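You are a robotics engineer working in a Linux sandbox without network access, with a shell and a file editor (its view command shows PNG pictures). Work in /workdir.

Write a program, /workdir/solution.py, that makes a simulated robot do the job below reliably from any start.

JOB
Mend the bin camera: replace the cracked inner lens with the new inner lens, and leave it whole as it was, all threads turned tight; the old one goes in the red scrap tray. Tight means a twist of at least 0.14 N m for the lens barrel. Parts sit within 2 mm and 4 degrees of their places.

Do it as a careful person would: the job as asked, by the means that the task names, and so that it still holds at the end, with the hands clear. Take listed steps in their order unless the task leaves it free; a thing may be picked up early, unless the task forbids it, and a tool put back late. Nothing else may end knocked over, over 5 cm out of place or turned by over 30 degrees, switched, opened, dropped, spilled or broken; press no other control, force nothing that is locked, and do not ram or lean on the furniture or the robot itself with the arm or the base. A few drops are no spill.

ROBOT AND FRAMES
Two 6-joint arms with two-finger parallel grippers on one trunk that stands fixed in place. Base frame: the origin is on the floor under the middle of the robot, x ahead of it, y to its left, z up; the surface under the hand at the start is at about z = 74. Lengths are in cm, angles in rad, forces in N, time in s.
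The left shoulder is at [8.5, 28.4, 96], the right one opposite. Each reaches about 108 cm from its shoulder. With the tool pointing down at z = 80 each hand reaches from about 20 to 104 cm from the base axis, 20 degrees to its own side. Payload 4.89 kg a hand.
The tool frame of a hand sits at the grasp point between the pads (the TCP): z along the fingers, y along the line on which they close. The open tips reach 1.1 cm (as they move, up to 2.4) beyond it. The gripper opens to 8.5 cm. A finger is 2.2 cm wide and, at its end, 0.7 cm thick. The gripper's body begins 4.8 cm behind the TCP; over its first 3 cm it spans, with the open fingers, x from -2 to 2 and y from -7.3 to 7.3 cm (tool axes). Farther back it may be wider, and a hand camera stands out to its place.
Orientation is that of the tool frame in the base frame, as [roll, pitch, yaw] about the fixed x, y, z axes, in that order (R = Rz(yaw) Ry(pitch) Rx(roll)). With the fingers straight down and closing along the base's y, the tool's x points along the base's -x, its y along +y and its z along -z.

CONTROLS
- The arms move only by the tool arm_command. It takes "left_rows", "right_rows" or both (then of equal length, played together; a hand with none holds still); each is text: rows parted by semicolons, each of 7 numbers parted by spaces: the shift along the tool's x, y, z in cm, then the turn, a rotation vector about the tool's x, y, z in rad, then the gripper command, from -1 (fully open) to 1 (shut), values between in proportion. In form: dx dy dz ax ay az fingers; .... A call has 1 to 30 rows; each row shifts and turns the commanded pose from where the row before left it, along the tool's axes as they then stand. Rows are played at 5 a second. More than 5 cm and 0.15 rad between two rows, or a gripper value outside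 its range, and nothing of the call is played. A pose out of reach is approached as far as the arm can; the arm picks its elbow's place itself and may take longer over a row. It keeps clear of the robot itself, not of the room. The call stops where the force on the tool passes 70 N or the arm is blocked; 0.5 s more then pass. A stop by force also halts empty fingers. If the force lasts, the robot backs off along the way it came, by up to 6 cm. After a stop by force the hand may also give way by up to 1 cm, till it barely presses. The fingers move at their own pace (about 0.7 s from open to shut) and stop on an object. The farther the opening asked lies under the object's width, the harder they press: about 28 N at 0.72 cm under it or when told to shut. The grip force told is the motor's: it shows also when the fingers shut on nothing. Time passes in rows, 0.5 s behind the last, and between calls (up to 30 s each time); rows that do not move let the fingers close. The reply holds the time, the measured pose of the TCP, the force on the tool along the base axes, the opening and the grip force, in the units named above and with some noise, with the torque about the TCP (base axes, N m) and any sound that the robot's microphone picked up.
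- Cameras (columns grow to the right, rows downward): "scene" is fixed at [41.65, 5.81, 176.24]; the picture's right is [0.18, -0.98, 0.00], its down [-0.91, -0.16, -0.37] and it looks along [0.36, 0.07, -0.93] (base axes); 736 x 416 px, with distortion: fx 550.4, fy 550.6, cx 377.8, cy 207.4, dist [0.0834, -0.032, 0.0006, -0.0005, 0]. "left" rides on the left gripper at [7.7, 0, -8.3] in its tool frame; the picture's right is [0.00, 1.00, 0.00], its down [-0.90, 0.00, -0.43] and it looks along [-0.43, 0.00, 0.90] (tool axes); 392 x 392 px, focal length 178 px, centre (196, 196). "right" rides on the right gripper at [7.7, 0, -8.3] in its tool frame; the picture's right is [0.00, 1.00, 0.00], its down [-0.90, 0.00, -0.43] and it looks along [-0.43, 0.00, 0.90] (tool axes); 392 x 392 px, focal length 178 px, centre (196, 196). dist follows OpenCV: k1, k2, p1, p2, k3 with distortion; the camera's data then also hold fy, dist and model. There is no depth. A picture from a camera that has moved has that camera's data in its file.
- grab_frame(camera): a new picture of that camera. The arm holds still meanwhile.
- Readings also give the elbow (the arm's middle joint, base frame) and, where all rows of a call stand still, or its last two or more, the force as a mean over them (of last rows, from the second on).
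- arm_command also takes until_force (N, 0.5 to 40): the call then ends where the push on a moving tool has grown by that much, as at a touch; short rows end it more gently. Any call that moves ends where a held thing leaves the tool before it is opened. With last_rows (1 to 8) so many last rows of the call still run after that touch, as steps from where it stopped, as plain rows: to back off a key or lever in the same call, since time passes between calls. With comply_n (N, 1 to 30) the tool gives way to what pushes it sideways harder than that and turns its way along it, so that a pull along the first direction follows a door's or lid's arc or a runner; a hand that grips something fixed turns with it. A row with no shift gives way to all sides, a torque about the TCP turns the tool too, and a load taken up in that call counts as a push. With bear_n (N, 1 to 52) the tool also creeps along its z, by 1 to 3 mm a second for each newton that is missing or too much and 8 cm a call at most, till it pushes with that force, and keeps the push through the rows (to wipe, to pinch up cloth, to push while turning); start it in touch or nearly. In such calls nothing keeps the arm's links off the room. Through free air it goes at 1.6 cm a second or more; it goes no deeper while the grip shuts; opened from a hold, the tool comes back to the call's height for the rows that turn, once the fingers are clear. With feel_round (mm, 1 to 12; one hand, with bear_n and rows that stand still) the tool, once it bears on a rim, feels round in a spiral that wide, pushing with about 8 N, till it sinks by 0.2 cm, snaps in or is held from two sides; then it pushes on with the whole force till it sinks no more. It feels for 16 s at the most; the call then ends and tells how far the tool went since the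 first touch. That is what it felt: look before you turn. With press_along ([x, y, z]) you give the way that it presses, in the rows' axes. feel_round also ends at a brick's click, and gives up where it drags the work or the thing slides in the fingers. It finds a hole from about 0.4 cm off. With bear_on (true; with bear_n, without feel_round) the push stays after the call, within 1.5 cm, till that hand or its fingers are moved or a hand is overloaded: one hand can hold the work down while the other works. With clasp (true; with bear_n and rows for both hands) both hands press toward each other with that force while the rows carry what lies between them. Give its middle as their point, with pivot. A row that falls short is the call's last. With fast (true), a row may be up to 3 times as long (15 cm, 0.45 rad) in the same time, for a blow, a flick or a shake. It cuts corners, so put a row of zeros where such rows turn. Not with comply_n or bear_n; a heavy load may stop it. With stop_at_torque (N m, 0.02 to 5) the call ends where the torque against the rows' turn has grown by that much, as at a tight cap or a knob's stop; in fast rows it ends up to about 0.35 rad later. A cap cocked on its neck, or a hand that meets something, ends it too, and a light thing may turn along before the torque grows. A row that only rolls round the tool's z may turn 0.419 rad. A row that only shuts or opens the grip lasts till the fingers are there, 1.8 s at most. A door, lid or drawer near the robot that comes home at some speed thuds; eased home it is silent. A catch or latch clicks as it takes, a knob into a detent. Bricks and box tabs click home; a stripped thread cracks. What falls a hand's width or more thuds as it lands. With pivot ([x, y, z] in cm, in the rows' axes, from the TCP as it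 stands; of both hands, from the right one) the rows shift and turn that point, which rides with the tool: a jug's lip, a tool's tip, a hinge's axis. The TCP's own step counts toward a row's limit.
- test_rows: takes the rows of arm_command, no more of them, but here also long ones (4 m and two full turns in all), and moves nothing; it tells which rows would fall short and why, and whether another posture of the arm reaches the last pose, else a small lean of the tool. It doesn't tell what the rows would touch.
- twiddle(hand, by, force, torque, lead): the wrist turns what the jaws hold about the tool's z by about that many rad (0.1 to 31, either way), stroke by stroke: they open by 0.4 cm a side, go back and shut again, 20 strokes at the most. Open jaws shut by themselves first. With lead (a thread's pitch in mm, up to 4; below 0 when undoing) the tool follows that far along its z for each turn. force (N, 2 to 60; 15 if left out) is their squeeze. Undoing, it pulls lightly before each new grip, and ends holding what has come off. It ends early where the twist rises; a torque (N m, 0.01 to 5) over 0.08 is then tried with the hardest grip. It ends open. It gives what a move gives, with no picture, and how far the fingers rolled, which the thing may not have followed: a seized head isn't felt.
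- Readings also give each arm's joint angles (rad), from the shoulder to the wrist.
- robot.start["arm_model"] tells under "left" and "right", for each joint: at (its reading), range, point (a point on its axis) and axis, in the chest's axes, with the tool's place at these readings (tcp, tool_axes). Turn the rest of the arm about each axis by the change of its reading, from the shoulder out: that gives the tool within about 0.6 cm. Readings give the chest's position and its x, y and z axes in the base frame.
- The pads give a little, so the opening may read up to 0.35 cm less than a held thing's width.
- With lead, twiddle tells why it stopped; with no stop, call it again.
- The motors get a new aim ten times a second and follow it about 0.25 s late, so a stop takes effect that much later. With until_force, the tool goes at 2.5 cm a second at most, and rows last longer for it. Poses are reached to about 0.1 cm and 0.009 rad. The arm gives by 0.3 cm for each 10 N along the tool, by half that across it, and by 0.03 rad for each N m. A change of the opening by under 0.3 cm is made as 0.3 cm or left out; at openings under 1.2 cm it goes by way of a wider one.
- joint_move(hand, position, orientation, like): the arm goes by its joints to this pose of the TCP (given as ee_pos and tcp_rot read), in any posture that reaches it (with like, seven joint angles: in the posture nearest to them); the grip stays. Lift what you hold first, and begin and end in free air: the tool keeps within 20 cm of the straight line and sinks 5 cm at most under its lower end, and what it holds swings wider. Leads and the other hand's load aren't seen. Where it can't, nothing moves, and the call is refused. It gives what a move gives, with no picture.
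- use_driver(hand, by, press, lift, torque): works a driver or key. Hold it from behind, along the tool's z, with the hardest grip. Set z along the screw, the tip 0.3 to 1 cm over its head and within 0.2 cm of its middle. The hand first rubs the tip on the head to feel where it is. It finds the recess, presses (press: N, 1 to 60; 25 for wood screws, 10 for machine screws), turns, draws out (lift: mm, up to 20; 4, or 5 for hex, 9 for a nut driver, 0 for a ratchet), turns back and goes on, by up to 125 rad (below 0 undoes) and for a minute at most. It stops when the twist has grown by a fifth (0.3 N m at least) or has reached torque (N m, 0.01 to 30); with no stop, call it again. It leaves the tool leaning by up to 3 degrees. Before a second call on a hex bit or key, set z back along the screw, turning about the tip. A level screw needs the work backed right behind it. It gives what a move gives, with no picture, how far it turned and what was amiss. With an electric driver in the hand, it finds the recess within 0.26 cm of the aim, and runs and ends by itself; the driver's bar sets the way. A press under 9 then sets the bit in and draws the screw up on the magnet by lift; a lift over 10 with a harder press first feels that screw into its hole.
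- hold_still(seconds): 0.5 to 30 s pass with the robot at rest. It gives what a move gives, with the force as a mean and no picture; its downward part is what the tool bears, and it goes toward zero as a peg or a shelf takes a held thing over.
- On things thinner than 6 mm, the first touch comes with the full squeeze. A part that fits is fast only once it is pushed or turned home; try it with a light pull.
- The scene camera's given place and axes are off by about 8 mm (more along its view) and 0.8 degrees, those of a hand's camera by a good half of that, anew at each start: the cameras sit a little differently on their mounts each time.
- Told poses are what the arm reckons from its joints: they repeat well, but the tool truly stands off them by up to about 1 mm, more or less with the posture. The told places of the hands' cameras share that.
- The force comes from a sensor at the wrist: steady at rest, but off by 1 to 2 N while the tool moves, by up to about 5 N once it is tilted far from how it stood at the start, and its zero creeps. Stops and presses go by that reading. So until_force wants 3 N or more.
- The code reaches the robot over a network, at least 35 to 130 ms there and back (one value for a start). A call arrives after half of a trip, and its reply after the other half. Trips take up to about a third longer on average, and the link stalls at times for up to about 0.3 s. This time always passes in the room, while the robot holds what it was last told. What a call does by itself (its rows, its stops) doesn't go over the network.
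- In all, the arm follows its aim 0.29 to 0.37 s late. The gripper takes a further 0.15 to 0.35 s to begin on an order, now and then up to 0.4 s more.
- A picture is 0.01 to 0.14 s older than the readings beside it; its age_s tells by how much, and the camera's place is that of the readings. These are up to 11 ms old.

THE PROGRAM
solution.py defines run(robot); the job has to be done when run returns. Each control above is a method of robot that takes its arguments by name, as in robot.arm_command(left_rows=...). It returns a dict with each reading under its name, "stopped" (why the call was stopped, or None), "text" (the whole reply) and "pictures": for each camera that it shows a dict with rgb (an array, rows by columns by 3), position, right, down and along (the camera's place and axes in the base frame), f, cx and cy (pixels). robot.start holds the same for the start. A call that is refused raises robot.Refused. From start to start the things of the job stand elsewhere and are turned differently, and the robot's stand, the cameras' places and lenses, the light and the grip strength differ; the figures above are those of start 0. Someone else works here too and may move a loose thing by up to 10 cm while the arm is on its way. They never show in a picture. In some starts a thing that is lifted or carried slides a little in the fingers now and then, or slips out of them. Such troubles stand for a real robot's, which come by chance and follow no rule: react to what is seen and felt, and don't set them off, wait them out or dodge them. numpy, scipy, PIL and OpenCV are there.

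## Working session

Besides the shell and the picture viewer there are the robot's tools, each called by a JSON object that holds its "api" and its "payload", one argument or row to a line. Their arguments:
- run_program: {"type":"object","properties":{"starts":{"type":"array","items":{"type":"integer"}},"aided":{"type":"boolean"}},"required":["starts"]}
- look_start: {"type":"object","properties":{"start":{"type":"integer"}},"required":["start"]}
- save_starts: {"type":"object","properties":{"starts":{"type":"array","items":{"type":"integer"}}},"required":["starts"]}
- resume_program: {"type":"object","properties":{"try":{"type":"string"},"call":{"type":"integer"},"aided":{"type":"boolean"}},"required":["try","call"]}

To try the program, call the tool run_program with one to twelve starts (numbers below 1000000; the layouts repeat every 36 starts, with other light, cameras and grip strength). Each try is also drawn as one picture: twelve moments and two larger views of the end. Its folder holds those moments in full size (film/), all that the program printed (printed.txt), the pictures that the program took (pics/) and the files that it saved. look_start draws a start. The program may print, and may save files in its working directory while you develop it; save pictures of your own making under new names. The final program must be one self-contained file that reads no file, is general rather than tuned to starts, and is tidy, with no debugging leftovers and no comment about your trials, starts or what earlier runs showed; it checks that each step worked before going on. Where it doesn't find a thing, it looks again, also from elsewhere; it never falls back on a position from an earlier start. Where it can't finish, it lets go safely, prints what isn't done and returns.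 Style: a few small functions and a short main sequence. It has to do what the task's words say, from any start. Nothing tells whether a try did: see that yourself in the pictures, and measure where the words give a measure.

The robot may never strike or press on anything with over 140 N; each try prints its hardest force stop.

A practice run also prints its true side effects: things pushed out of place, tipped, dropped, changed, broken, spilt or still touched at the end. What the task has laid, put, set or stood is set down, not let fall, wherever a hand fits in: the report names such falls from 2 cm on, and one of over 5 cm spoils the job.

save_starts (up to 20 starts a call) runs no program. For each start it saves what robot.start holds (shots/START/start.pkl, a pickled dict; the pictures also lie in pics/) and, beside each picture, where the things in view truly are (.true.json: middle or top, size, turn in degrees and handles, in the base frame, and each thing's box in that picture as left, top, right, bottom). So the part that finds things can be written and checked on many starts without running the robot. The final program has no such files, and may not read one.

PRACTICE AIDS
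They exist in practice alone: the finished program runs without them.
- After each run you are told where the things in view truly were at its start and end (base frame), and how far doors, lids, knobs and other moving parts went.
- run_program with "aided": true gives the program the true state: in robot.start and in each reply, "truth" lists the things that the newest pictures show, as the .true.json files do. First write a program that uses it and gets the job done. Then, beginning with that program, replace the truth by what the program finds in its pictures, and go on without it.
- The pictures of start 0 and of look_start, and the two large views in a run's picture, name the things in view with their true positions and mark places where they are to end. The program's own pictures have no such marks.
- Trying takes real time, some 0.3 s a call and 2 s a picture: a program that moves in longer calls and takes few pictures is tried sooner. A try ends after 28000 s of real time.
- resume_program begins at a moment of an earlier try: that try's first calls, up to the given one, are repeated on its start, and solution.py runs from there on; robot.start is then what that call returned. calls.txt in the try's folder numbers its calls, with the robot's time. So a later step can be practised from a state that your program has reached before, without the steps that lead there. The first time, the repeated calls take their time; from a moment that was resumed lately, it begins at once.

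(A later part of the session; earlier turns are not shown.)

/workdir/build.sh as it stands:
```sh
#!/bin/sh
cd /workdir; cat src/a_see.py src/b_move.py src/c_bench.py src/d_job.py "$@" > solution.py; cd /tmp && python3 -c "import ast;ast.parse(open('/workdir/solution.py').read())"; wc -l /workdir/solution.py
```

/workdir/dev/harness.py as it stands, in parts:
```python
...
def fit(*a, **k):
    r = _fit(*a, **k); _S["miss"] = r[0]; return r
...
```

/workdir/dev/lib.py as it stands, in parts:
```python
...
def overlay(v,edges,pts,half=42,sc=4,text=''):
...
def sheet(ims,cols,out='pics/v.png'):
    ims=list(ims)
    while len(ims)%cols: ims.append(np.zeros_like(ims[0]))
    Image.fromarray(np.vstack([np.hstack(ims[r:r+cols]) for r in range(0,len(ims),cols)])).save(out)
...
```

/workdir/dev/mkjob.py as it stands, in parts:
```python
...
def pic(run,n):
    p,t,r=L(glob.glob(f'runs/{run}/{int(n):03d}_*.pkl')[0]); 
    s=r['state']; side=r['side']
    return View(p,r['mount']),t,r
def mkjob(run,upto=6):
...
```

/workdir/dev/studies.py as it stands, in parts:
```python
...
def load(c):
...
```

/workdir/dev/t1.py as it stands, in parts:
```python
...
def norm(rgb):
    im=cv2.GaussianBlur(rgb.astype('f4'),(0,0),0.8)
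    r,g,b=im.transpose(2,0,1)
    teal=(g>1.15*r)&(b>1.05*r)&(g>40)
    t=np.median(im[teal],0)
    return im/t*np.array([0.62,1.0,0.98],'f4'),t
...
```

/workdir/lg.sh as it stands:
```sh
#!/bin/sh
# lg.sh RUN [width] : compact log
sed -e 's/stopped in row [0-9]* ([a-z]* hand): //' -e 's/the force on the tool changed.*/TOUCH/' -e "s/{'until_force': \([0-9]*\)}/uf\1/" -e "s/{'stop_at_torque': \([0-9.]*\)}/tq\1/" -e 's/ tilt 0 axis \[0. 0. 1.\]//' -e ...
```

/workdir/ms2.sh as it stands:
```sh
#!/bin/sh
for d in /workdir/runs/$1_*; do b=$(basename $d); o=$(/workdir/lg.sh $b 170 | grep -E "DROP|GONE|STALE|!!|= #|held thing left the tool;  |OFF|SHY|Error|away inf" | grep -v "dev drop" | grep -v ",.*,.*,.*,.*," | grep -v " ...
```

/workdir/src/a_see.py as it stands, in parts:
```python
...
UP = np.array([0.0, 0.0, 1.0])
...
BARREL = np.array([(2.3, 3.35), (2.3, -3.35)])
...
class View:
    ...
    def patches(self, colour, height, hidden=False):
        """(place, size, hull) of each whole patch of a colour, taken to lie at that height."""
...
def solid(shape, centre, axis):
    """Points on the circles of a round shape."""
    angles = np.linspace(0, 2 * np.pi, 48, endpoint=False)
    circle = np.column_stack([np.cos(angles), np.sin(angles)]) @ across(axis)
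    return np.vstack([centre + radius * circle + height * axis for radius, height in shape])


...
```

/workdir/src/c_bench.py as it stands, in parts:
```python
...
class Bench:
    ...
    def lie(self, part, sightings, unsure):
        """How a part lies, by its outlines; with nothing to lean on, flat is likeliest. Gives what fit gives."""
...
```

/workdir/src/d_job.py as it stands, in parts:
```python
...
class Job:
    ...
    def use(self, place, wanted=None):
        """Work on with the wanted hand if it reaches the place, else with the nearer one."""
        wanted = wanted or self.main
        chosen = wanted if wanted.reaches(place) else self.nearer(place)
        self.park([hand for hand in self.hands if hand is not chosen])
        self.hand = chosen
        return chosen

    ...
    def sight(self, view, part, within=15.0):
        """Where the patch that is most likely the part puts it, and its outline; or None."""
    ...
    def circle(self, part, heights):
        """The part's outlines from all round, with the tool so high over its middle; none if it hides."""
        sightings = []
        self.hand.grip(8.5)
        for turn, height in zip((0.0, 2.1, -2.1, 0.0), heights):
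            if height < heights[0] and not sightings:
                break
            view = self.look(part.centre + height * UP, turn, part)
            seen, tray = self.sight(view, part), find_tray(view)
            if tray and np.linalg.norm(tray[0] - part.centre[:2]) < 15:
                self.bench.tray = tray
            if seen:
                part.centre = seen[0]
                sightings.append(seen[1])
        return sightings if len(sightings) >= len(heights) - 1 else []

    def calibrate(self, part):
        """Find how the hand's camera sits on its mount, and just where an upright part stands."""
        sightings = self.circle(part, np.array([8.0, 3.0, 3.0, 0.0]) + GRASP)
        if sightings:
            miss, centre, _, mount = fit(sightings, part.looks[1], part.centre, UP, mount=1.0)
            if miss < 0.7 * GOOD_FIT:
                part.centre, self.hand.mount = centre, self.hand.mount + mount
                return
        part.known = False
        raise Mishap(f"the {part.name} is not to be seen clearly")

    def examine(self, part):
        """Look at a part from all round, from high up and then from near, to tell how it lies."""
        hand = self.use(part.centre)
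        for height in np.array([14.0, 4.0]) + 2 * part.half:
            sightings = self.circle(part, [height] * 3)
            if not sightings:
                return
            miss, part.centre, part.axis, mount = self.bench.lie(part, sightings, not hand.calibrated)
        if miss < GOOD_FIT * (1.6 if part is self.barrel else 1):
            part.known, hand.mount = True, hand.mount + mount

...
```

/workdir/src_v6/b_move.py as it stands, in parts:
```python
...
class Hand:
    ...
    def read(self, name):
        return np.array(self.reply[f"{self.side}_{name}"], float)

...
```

View /workdir/runs/040_start1158/film.png

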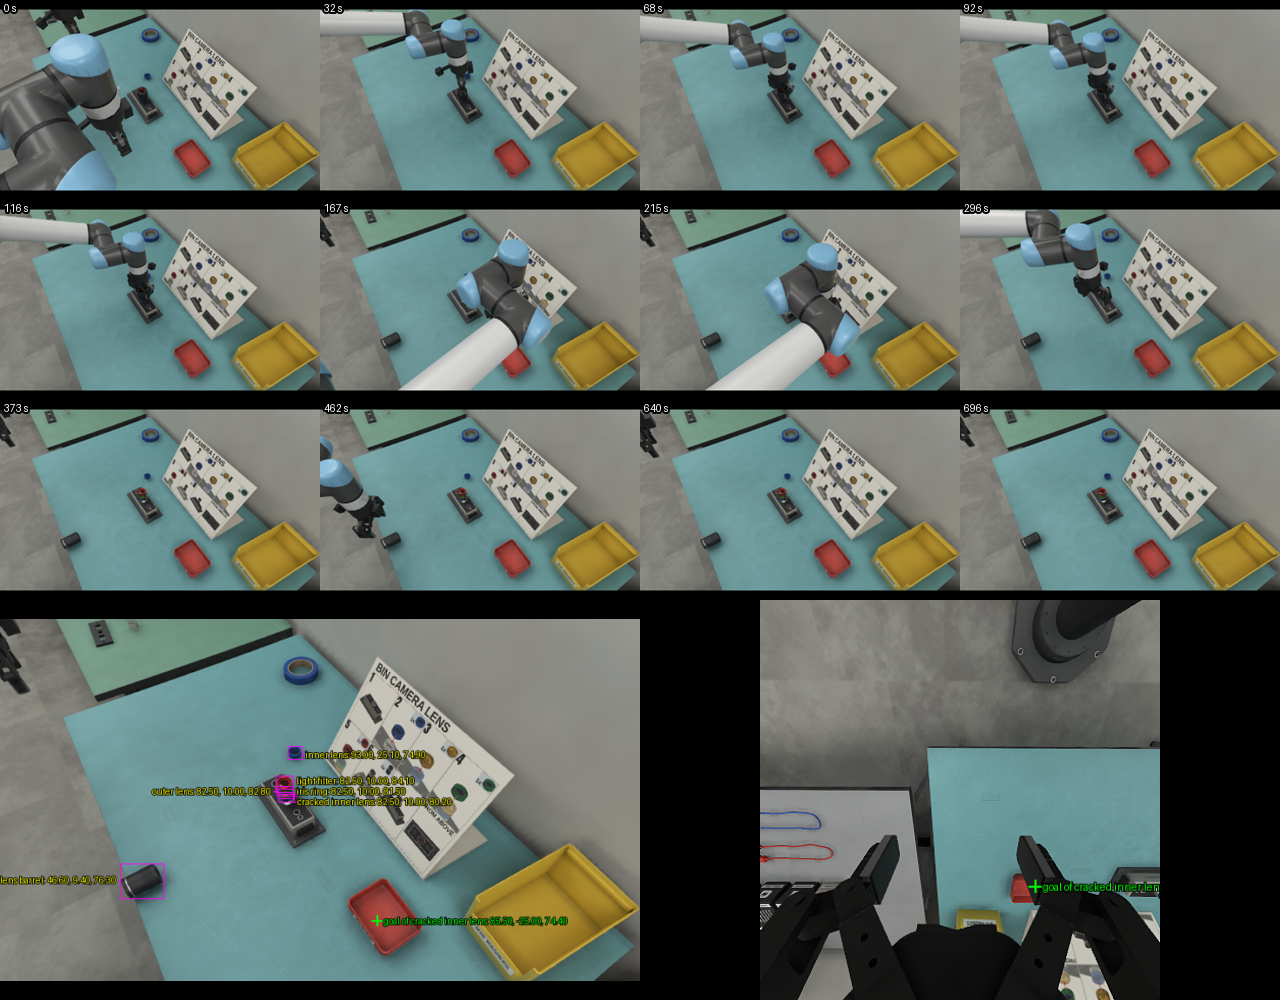

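View /workdir/runs/040_start1159/film.png

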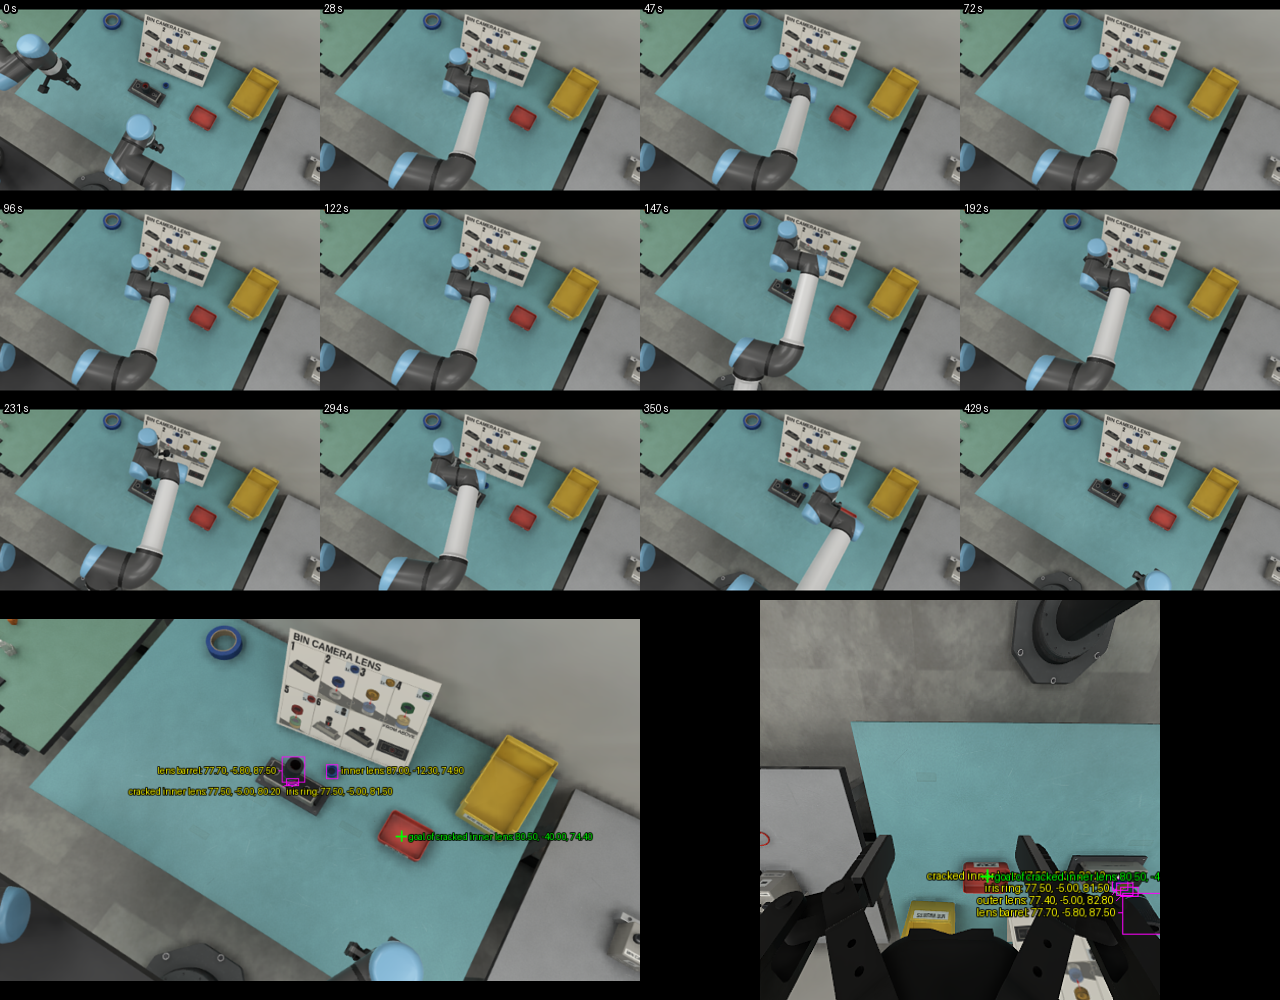

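```bash
cd /workdir && for d in runs/0[2-4]*; do b=$(basename $d); [ -f $d/log.txt ] || continue; if ! grep -q "DROP" $d/log.txt; then ./lg.sh $b 200 | grep -B3 -A9 -E "held thing left|slipped out|slid too far" | grep -E "= #.*true|study . lens barrel|Stuck" | grep -A1 "study . lens barrel" | grep -E "= #|Stuck" | head -1 | sed "s/^/$b /"; fi; done | sed -e 's/err \[[^]]*\]//' | cut -c1-150; ls -d runs/0[2-4]* | wc -l
```

```text
020_start17   79 177.6 = #13 miss 0.42  true [56.3 8.6 76.3] tilt 90 axis [-0.99 -0.13 0.01] 
020_start22  275 493.5 = #64 miss 0.32  true [61.3 2.1 76.3] tilt 90 axis [-0.11 -0.99 0.02] 
023_start1008  236 439.4 = #51 miss 0.47  true [66. 15. 77.4] 
023_start1011  345 593.0 = #75 miss 0.36  true [58.9 5.3 76.3] tilt 90 axis [-0.84 -0.54 -0. ] 
023_start1013   83 176.7 = #13 miss 0.58  true [61. 15. 77.4] 
023_start1015   78 165.5 = #13 miss 0.57  true [59.3 -9.1 77.4] tilt 180 axis [-0. -0. -1.] 
025_start1039  430 824.3 = #105 miss 0.27  true [78.1 18. 76.3] tilt 90 axis [0.25 0.97 -0. ] 
025_start1040  275 508.3 = #64 miss 0.49  true [61.4 15.3 77.4] 
026_start1038   84 180.1 = #13 miss 0.72  true [75.1 15.1 77.4] 
026_start1048   85 181.1 = #13 miss 0.67  true [65.1 -0.1 77.4] 
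026_start1049  314 592.4 = #73 miss 0.42  true [64.5 15. 77.4] 
027_start1058  291 511.4 = #67 miss 0.32  true [66.6 9.9 76.3] tilt 90 axis [-0.99 -0.14 0.01] 
028_start1067  283 474.8 = #67 miss 0.43  true [59.6 -0.3 77.4] 
028_start78   87 188.1 = #14 miss 0.51  true [70. 10. 77.4] 
028_start99  279 484.6 = #66 miss 0.39  true [66. -1.6 77.4] 
034_start1109  294 553.8 = #69 miss 0.49  true [67.7 15. 77.4] 
035_start1117  193 463.0 !! Stuck the lens barrel is nowhere to be seen
036_start1125   88 190.2 = #14 miss 0.65  true [75. 5.1 77.4] 
037_start1116  365 727.2 = #91 miss 0.29  true [62.7 3.8 76.3] tilt 90 axis [0.65 0.76 -0.01] 
037_start1126  304 618.3 = #73 miss 0.31  true [65.4 39.6 76.3] tilt 90 axis [0.88 0.47 0.01] 
224
```

```bash
cd /workdir && cat dev/full.py dev/mkjob.py; ls runs/040_start1158/*.pkl | wc -l; python3 - <<'E'
import pickle,glob,numpy as np
for f in sorted(glob.glob('runs/040_start1158/*.pkl')):
    r=pickle.load(open(f,'rb')); s=r['side']; p=r['pictures'][s]
    print(f[-22:], s, np.round(p['position'],1), [t['name'] for t in r.get('truth',[]) if 'barrel' in t['name']])
E
```

```text
import sys; sys.path.insert(0,'dev')
from lib import *
run=sys.argv[1]; ims=[]
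for n in sys.argv[2:]:
    f=glob.glob(f'runs/{run}/{int(n):03d}_*.pkl')[0]; p,t,r=L(f)
    im=(255*(p['rgb']/255.)**0.8).astype('u1'); im=cv2.resize(im,(392,392)) if im.shape[0]!=392 else im.copy()
    cv2.putText(im,f.split('/')[-1][:-4],(3,14),0,0.5,(255,255,0),1); ims.append(im)
sheet(ims,4)
import sys; sys.path.insert(0,'dev')
from lib import *
def pic(run,n):
    p,t,r=L(glob.glob(f'runs/{run}/{int(n):03d}_*.pkl')[0]); 
    s=r['state']; side=r['side']
    return View(p,r['mount']),t,r
def mkjob(run,upto=6):
    st=int(run.split('start')[1]); job=Job(Fake(st%36)); b=job.bench
    views=[View(job.robot.start['pictures'][c]) for c in ('left','right','scene')]
    v,t,r=pic(run,1)
    b.body=find_body([v]) or find_body(views); b.tray=first(map(find_tray,[v]+views))
    for p in (job.old,*job.rings,job.barrel): p.centre,p.fitted=job.home(p),True
    for x in views+[pic(run,n)[0] for n in range(1,upto+1)]: b.note(x)
    return job
71
art1158/001_survey.pkl left [ 69.1  13.2 108.4] ['lens barrel']
002_calibrate-lens.pkl left [ 75.5  13.3 100.4] ['lens barrel']
003_calibrate-lens.pkl left [83.8  2.8 95.4] ['lens barrel']
004_calibrate-lens.pkl left [88.4 14.4 97.4] ['lens barrel']
005_calibrate-lens.pkl left [75.8 12.7 97.6] ['lens barrel']
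/006_find_new_lens.pkl left [85.2 26.7 99.2] ['lens barrel']
rt1158/007_unscrew.pkl left [ 85.7   2.9 100.8] ['lens barrel']
158/008_study-lens.pkl left [ 70.5  13.  107.4] ['lens barrel']
158/009_study-lens.pkl right [ 79.1 -19.1 105.2] ['lens barrel']
158/010_study-lens.pkl right [ 92.  -22.1 105.2] ['lens barrel']
158/011_study-lens.pkl right [ 88.1  -9.4 105.2] ['lens barrel']
158/012_study-lens.pkl left [ 78.4   2.4 104.2] ['lens barrel']
158/013_study-lens.pkl left [ 83.9  14.5 104.4] ['lens barrel']
158/014_study-lens.pkl right [ 76.2 -18.8 105.2] ['lens barrel']
158/015_study-lens.pkl right [ 89.2 -21.5 105.3] ['lens barrel']
158/016_study-lens.pkl right [ 84.9  -9.  105.2] ['lens barrel']
158/017_study-lens.pkl scene [ 60.  -46.2 158.3] ['lens barrel']
158/018_study-lens.pkl left [ 77.6   5.4 105.4] ['lens barrel']
158/019_study-lens.pkl left [ 84.8  -5.7 105.4] ['lens barrel']
158/020_study-lens.pkl left [ 91.    6.1 105.4] ['lens barrel']
158/021_study-lens.pkl left [ 68.5   4.  104.3] ['lens barrel']
158/022_study-lens.pkl left [ 74.8  -7.8 104.3] ['lens barrel']
158/023_study-lens.pkl right [ 77.1 -20.4 105.3] ['lens barrel']
158/024_study-lens.pkl right [ 90.2 -23.4 105.2] ['lens barrel']
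158/025_study-lens.pkl right [ 86.2 -10.7 105.2] ['lens barrel']
158/026_study-lens.pkl left [ 81.8   3.6 104.4] ['lens barrel']
158/027_study-lens.pkl left [ 67.5  31.4 104.4] ['lens barrel']
158/028_study-lens.pkl left [ 77.7  22.8 104.3] ['lens barrel']
158/029_study-lens.pkl left [ 80.   35.8 104.4] ['lens barrel']
158/030_study-lens.pkl left [ 40.7  14.5 105.3] ['lens barrel']
158/031_study-lens.pkl left [ 45.4   1.9 105.4] ['lens barrel']
158/032_study-lens.pkl left [ 53.9  11.9 105.4] ['lens barrel']
158/033_study-lens.pkl left [40.6 14.1 95.8] ['lens barrel']
158/034_study-lens.pkl left [45.4  1.8 98.6] ['lens barrel']
158/035_study-lens.pkl left [53.7 12.  95. ] ['lens barrel']
158/036_study-lens.pkl right [ 67.6 -31.2 104.2] ['lens barrel']
158/037_study-lens.pkl left [ 75.    0.7 105.3] ['lens barrel']
158/038_study-lens.pkl left [ 81.6 -10.9 105.3] ['lens barrel']
158/039_study-lens.pkl left [ 88.4   0.5 105.4] ['lens barrel']
158/040_study-lens.pkl right [ 80.  -35.9 104.2] ['lens barrel']
158/041_study-lens.pkl right [ 77.6 -22.8 104.2] ['lens barrel']
158/042_study-lens.pkl left [ 44.5   5.3 104.3] ['lens barrel']
158/043_study-lens.pkl left [ 40.2  14.4 105.3] ['lens barrel']
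158/044_study-lens.pkl left [ 45.3   2.1 105.4] ['lens barrel']
158/045_study-lens.pkl left [ 53.8  11.8 105.4] ['lens barrel']
158/046_study-lens.pkl left [40.6 14.1 95. ] ['lens barrel']
158/047_study-lens.pkl left [45.5  1.7 98.5] ['lens barrel']
158/048_study-lens.pkl left [53.8 12.1 94.9] ['lens barrel']
158/049_study-lens.pkl left [ 48.4  -7.4 104.4] ['lens barrel']
158/050_study-lens.pkl left [ 40.5  13.8 105.4] ['lens barrel']
158/051_study-lens.pkl left [ 45.1   3.2 105.3] ['lens barrel']
158/052_study-lens.pkl left [ 53.8  11.9 105.4] ['lens barrel']
158/053_study-lens.pkl left [40.6 14.2 95. ] ['lens barrel']
158/054_study-lens.pkl left [45.4  1.7 98.5] ['lens barrel']
158/055_study-lens.pkl left [53.8 12.1 95. ] ['lens barrel']
158/056_study-lens.pkl left [ 57.4   2.1 104.3] ['lens barrel']
158/057_study-lens.pkl left [ 42.6  32.  104.4] ['lens barrel']
158/058_study-lens.pkl left [ 40.4  14.3 105.4] ['lens barrel']
158/059_study-lens.pkl left [ 45.2   1.9 105.4] ['lens barrel']
158/060_study-lens.pkl left [ 53.8  11.9 105.4] ['lens barrel']
158/061_study-lens.pkl left [40.6 14.2 95. ] ['lens barrel']
158/062_study-lens.pkl left [ 40.4  -6.2 109.4] ['lens barrel']
158/063_study-lens.pkl left [53.9 12.  95.1] ['lens barrel']
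158/064_study-lens.pkl left [ 52.1  22.5 104.3] ['lens barrel']
158/065_study-lens.pkl left [ 55.6  35.3 104.4] ['lens barrel']
158/066_study-lens.pkl left [ 46.  -23.5 104.4] ['lens barrel']
158/067_study-lens.pkl right [ 71.5 -26.3 105.2] ['lens barrel']
158/068_study-lens.pkl right [ 84.3 -30.2 105.2] ['lens barrel']
158/069_study-lens.pkl right [ 81.2 -17.3 105.2] ['lens barrel']
158/070_study-lens.pkl left [ 46.5 -36.8 104.4] ['lens barrel']
158/071_study-lens.pkl left [ 57.7 -29.9 104.4] ['lens barrel']
```

```bash
cd /workdir && python3 dev/full.py 040_start1158 30 31 32 33 34 35 8 9 && cat dev/lib.py | head -50
```

```text
import pickle,glob,sys,time,json
for f in ('a_see','b_move','c_bench','d_job'): exec(open(f'/workdir/src/{f}.py').read())
from PIL import Image
np.set_printoptions(precision=2,suppress=True,linewidth=200)
def L(f):
    r=pickle.load(open(f,'rb')); p=list(r['pictures'].values())[0]
    return p,{x['name']:x for x in r.get('truth',[])},r
def overlay(v,edges,pts,half=42,sc=4,text=''):
    c=np.round(edges.mean(0)).astype(int)
    im=np.pad(v.camera['rgb'],((half,half),(half,half),(0,0)))[c[1]:c[1]+2*half,c[0]:c[0]+2*half]
    im=(255*(im/255.)**0.7).astype('u1')
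    im=cv2.resize(im,None,fx=sc,fy=sc,interpolation=cv2.INTER_CUBIC)
    tr=lambda p:((p-c+half+.5)*sc-.5)
    if pts is not None:
        uv=v.project(pts); cv2.polylines(im,[cv2.convexHull(np.round(tr(uv)).astype('i4'))],True,(255,255,255),1)
    for p in tr(edges): cv2.circle(im,tuple(np.round(p).astype(int)),1,(255,255,0),-1)
    cv2.putText(im,text,(3,14),0,0.45,(255,0,255),1)
    return im
def sheet(ims,cols,out='pics/v.png'):
    ims=list(ims)
    while len(ims)%cols: ims.append(np.zeros_like(ims[0]))
    Image.fromarray(np.vstack([np.hstack(ims[r:r+cols]) for r in range(0,len(ims),cols)])).save(out)
class Fake:
    def __init__(s,n): s.start=pickle.load(open(f'/workdir/shots/{n}/start.pkl','rb'))
```

View /workdir/pics/v.png

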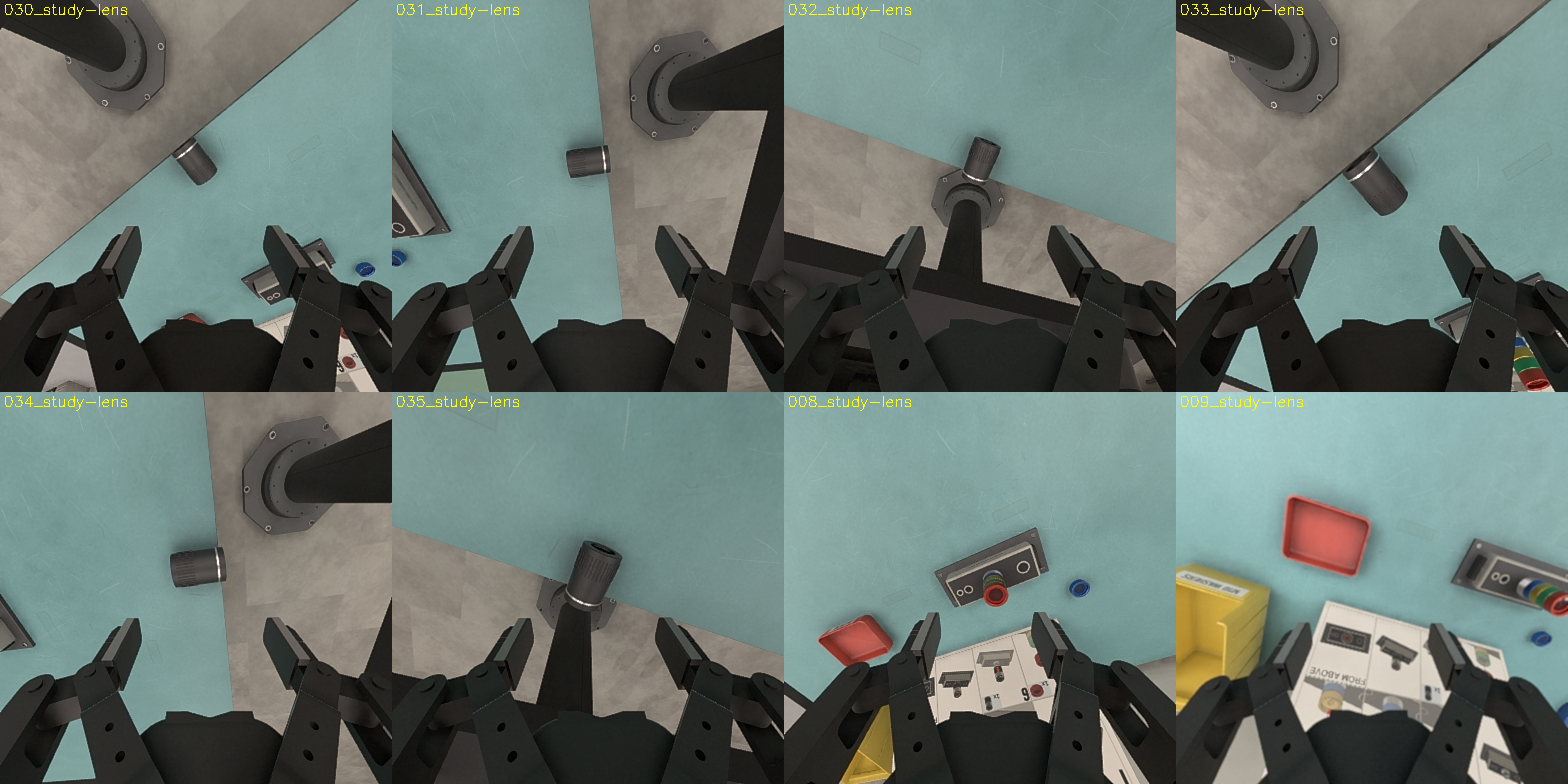

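```bash
cd /workdir && cat > /tmp/t.py <<'E'
import sys; sys.path.insert(0,'dev')
from mkjob import *
run='040_start1158'
job=mkjob(run,35); b=job.barrel; b.known=b.fitted=False
job.new.centre=np.array([93,25.1,74.9])
ims=[]
for grp in ((30,31,32),(33,34,35),(43,44,45),(46,47,48)):
    S=[]
    for n in grp:
        v,t,r=pic(run,n); b.centre=np.array([46.6,9.4,76.3]); b.axis=UP
        s=job.sight(v,b)
        print(n, None if not s else s[0], [ (np.round(p,1),round(z,1)) for p,z,h in v.patches('black',76.3) if np.linalg.norm(p-b.centre)<15])
        if s: S.append(s[1]); ims.append(overlay(v,s[1][1],solid(BARREL,b.centre,np.array([1.,0,0])),half=50,sc=3,text=str(n)))
    if S: print(job.bench.lie(b,S,False)[:3])
sheet(ims,4)
E
python3 /tmp/t.py
```

```text
30 [46.43  9.45 76.3 ] [(array([46.4,  9.5, 76.3]), np.float64(7.7))]
31 [46.65  9.14 76.3 ] [(array([46.6,  9.1, 76.3]), np.float64(7.3))]
32 None []
(np.float64(0.48083931839953115), array([46.52,  9.32, 75.97]), array([ 1.  ,  0.  , -0.07]))
33 None [(array([42.8,  0.7, 76.3]), np.float64(2.5)), (array([46.4, 13.3, 76.3]), np.float64(18.4))]
34 [46.63  9.18 76.3 ] [(array([46.6,  9.2, 76.3]), np.float64(7.4))]
35 None []
(np.float64(0.19804948566360275), array([46.62,  9.2 , 76.51]), array([ 1.  ,  0.  , -0.01]))
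43 [46.41  9.75 76.3 ] [(array([46.4,  9.7, 76.3]), np.float64(7.7)), (array([42.8, 13.9, 76.3]), np.float64(1.4))]
44 [46.67  9.11 76.3 ] [(array([46.7,  9.1, 76.3]), np.float64(7.3))]
45 None []
(np.float64(0.511904491655873), array([46.57,  9.33, 75.86]), array([ 0.99,  0.01, -0.12]))
46 None [(array([42.7,  0.8, 76.3]), np.float64(3.3))]
47 [46.65  9.14 76.3 ] [(array([46.6,  9.1, 76.3]), np.float64(7.5))]
48 None []
(np.float64(0.21595875736114536), array([46.7 ,  9.17, 76.52]), array([ 1.  , -0.01,  0.02]))
```

View /workdir/pics/v.png

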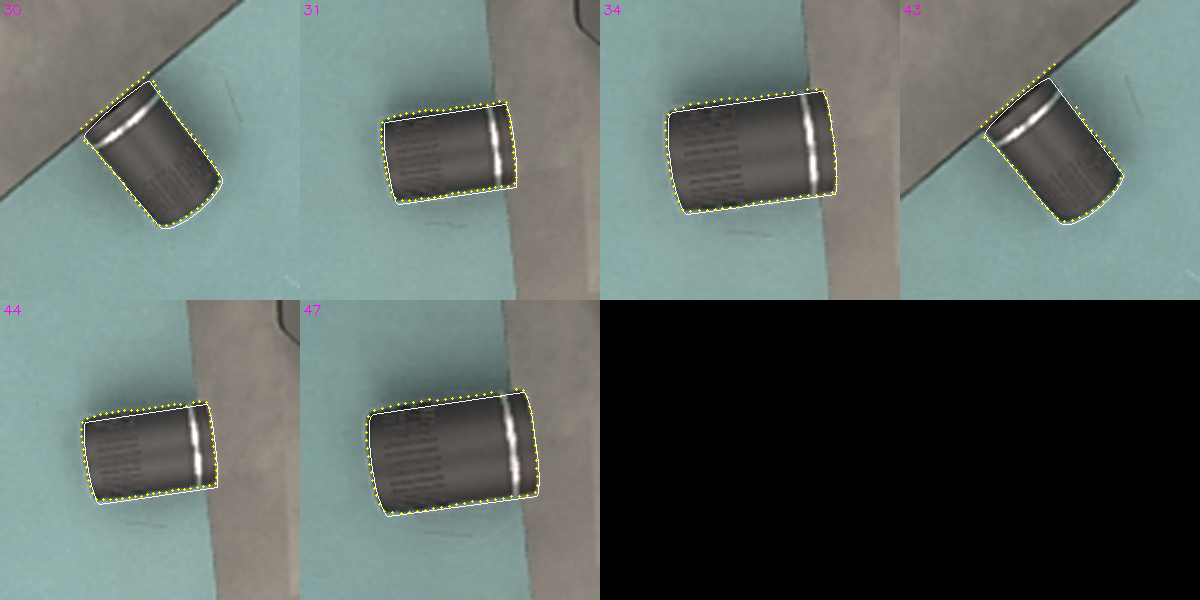

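```bash
cd /workdir && python3 - <<'E'
p='src/d_job.py'; s=open(p).read()
old='''        """The part's outlines from all round, with the tool so high over its middle; none if it hides."""
'''
new='''        """The part's outlines from all round, with the tool so high over its middle."""
'''
assert old in s; s=s.replace(old,new)
old='''        return sightings if len(sightings) >= len(heights) - 1 else []
'''
new='''        return sightings
'''
assert old in s; s=s.replace(old,new)
old='''        if sightings:
            miss, centre, _, mount = fit('''
new='''        if len(sightings) > 2:
            miss, centre, _, mount = fit('''
assert old in s; s=s.replace(old,new)
old='''        hand = self.use(part.centre)
        for height in np.array([14.0, 4.0]) + 2 * part.half:
            sightings = self.circle(part, [height] * 3)
            if not sightings:
                return
'''
new='''        hand, sightings = self.use(part.centre), []
        for height in np.array([14.0, 4.0]) + 2 * part.half:
            found = self.circle(part, [height] * 3)
            sightings = found + sightings if len(found) == 1 else found
            if len(sightings) < 2:
                return
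'''
assert old in s; s=s.replace(old,new)
open(p,'w').write(s)
E
./build.sh dev/harness.py dev/chaos.py; ./ms2.sh 040 30 | grep -A30 1145 | head -40
```

```text
1287 /workdir/solution.py
== 040_start1145
 279 495.8 DROP lens barrel row 6 of 22 tilt 0.13
 304 548.3 = #71 miss 0.39  true [61.9 14.9 76.3] tilt 90 axis [-1. 0. 0.] 
 330 607.3 = #80 miss 0.43  true [61.9 14.9 76.3] tilt 90 axis [-1. 0. 0.01] 
 364 687.2 = #87 miss 0.50  true [57.9 13.8 77.4] 
== 040_start1157
  59 130.3 DROP lens barrel row 7 of 22 tilt 0.13
  83 184.8 = #14 miss 0.47  true [58.6 13.5 76.3] tilt 90 axis [-0.98 0.2 0.01] 
 176 357.6 DROP cracked lens row 8 of 16 tilt 0.78
 177 361.1 !! Mishap the right arm fell short of a pose
 207 434.8 = #47 miss 0.17  true [65. -6. 74.9] 
 221 468.8 DROP cracked lens row 4 of 10 tilt 0.0
 246 533.3 = #58 miss 0.18  true [64.9 -8.9 74.9] 
 367 751.9 = #92 miss 0.34  true [58.6 13.5 76.3] tilt 90 axis [-0.98 0.2 -0. ] 
 401 832.2 = #99 miss 0.71  true [52.8 14.4 77.4] 
== 040_start1158
  59 127.4 DROP lens barrel row 10 of 22 tilt 0.13
 277 684.0 !! Stuck the lens barrel is nowhere to be seen
== 040_start1159
  59 126.0 DROP lens barrel row 2 of 21 tilt 0.13
  66 138.5 see#8 lens barrel away inf miss 1.81  true [77.7 -5.8 87.5] tilt 16 axis [0. 0. 1.] UNKNOWN
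 185 421.3 !! Stuck the lens barrel is nowhere to be seen
== 040_start1160
  59 128.4 see#7 lens barrel away inf miss 1.17  true [77.5 0.1 90.1] tilt 1 axis [0. 0. 1.] UNKNOWN
  59 128.4 !! Mishap the lens barrel has slid too far in the fingers
  61 131.1 DROP lens barrel row 3 of 13 tilt 0.13
 178 450.8 !! Stuck the lens barrel is nowhere to be seen
== 040_start1161
  60 134.3 DROP lens barrel row 7 of 22 tilt 0.0
  83 186.7 = #14 miss 0.51  true [77.4 5.1 76.3] tilt 90 axis [-1. 0.06 -0.01] 
 197 393.1 DROP cracked lens row 5 of 16 tilt 0.39
```

{"api": "run_program", "payload": {
  "starts": [1158,1162,1163,1164,1165,1166,1167,1168],
  "aided": true
}}

```text
start 1158: the program ran to its end; ended at 854 s after 435 calls; force stops 0; side effects: none; picture: runs/041_start1158/film.png
truly, at the start (base frame, cm): inner lens middle [93.0, 25.1, 74.9], turned 6.0 degrees; light filter middle [82.5, 10.0, 84.1], turned -90.0 degrees; lens barrel middle [82.5, 10.0, 82.0], turned -90.0 degrees; red scrap tray top [85.5, -25.0, 74.4], turned 90.0 degrees; scrap tray middle [85.5, -25.0, 75.5], turned -90.0 degrees
truly, at the end (base frame, cm): light filter middle [82.5, 10.0, 84.1], turned 42.0 degrees; lens barrel middle [82.5, 10.0, 82.0], turned 147.0 degrees; cracked inner lens middle [85.6, -25.0, 75.3], turned -144.0 degrees; red scrap tray top [85.5, -25.0, 74.4], turned 90.0 degrees
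The new lens is fitted, the barrel is tight and the cracked lens is in the tray.

start 1162: the program ran to its end; ended at 1234 s after 596 calls; force stops 0; side effects: none; picture: runs/041_start1162/film.png
truly, at the start (base frame, cm): inner lens middle [70.2, 32.0, 74.9], turned -105.0 degrees; light filter middle [77.5, 15.0, 84.1], turned -90.0 degrees; lens barrel middle [77.5, 15.0, 82.0], turned -90.0 degrees; red scrap tray top [80.5, -20.0, 74.4], turned 90.0 degrees; scrap tray middle [80.5, -20.0, 75.5], turned -90.0 degrees; leaflet middle [97.5, 16.1, 87.3], turned -76.0 degrees
truly, at the end (base frame, cm): light filter middle [77.6, 15.0, 84.1], turned -138.0 degrees; lens barrel middle [77.5, 15.0, 82.0], turned -165.0 degrees; cracked inner lens middle [80.6, -20.0, 75.3], turned -154.0 degrees; red scrap tray top [80.5, -20.0, 74.4], turned 90.0 degrees
The new lens is fitted, the barrel is tight and the cracked lens is in the tray.

start 1163: the program ran to its end; ended at 1222 s after 593 calls; force stops 0; side effects: none; picture: runs/041_start1163/film.png
truly, at the start (base frame, cm): inner lens middle [76.5, 11.4, 74.9], turned -101.0 degrees; light filter middle [87.5, 5.0, 84.1], turned -90.0 degrees; lens barrel middle [87.5, 5.0, 82.0], turned -90.0 degrees; red scrap tray top [90.5, -30.0, 74.4], turned 90.0 degrees
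truly, at the end (base frame, cm): light filter middle [87.5, 5.0, 84.1], turned -139.0 degrees; lens barrel middle [87.5, 5.0, 82.0], turned -167.0 degrees; cracked inner lens middle [90.6, -29.9, 75.3], turned -79.0 degrees; red scrap tray top [90.5, -30.0, 74.4], turned 90.0 degrees
The new lens is fitted, the barrel is tight and the cracked lens is in the tray.

start 1164: the program ran to its end; ended at 594 s after 306 calls; force stops 0; side effects: none; picture: runs/041_start1164/film.png
truly, at the start (base frame, cm): inner lens middle [72.5, 12.8, 74.9], turned 30.0 degrees; light filter middle [82.5, 5.0, 84.1], turned -90.0 degrees; lens barrel middle [82.5, 5.0, 82.0], turned -90.0 degrees; red scrap tray top [85.5, -30.0, 74.4], turned 90.0 degrees
truly, at the end (base frame, cm): light filter middle [82.5, 5.0, 84.1], turned -90.0 degrees; lens barrel middle [82.5, 5.0, 82.0], turned 125.0 degrees; cracked inner lens middle [85.6, -30.0, 75.3], turned -113.0 degrees; red scrap tray top [85.5, -30.0, 74.4], turned 90.0 degrees
The new lens is fitted, the barrel is tight and the cracked lens is in the tray.

start 1165: the program ran to its end; ended at 1585 s after 755 calls; force stops 0; side effects: none; picture: runs/041_start1165/film.png
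truly, at the start (base frame, cm): inner lens middle [65.0, 31.7, 74.9], turned -148.0 degrees; light filter middle [72.5, 5.0, 84.1], turned -90.0 degrees; lens barrel middle [72.5, 5.0, 82.0], turned -90.0 degrees; red scrap tray top [75.5, -30.0, 74.4], turned 90.0 degrees; scrap tray middle [75.5, -30.0, 75.5], turned -90.0 degrees; leaflet middle [90.2, 11.5, 87.3], turned -87.0 degrees
truly, at the end (base frame, cm): light filter middle [72.4, 5.0, 84.1], turned -14.0 degrees; lens barrel middle [72.5, 5.0, 82.0], turned -53.0 degrees
The new lens is fitted, the barrel is tight and the cracked lens is in the tray.

start 1166: the program ran to its end; ended at 974 s after 480 calls; force stops 0; side effects: none; picture: runs/041_start1166/film.png
truly, at the start (base frame, cm): inner lens middle [78.8, 27.2, 74.9], turned -55.0 degrees; light filter middle [82.5, 10.0, 84.1], turned -90.0 degrees; lens barrel middle [82.5, 10.0, 82.0], turned -90.0 degrees; red scrap tray top [85.5, -25.0, 74.4], turned 90.0 degrees
truly, at the end (base frame, cm): light filter middle [82.5, 10.1, 84.1], turned 25.0 degrees; lens barrel middle [82.5, 10.0, 82.0], turned 44.0 degrees; cracked inner lens middle [85.5, -24.9, 75.3], turned -58.0 degrees; red scrap tray top [85.5, -25.0, 74.4], turned 90.0 degrees
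The new lens is fitted, the barrel is tight and the cracked lens is in the tray.

start 1167: the program ran to its end; ended at 1269 s after 613 calls; force stops 0; side effects: none; picture: runs/041_start1167/film.png
truly, at the start (base frame, cm): inner lens middle [63.6, 29.3, 74.9], turned -3.0 degrees; light filter middle [72.5, 5.0, 84.1], turned -90.0 degrees; lens barrel middle [72.5, 5.0, 82.0], turned -90.0 degrees; red scrap tray top [75.5, -30.0, 74.4], turned 90.0 degrees; scrap tray middle [75.5, -30.0, 75.5], turned -90.0 degrees
truly, at the end (base frame, cm): light filter middle [72.5, 5.0, 84.1], turned -124.0 degrees; lens barrel middle [72.5, 5.0, 82.0], turned -174.0 degrees; cracked inner lens middle [75.6, -30.0, 75.3], turned -104.0 degrees; red scrap tray top [75.5, -30.0, 74.4], turned 90.0 degrees
The new lens is fitted, the barrel is tight and the cracked lens is in the tray.

start 1168: the program ran to its end; ended at 1716 s after 769 calls; force stops 0; side effects: none; picture: runs/041_start1168/film.png
truly, at the start (base frame, cm): inner lens middle [84.5, 23.5, 74.9], turned 180.0 degrees; light filter middle [87.5, 5.0, 84.1], turned -90.0 degrees; lens barrel middle [87.5, 5.0, 82.0], turned -90.0 degrees; red scrap tray top [90.5, -30.0, 74.4], turned 90.0 degrees
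truly, at the end (base frame, cm): 
Stopped: the cracked lens cannot be stood upright. Not done: scrapping the cracked lens; fitting the new lens, the rings and the barrel.
```

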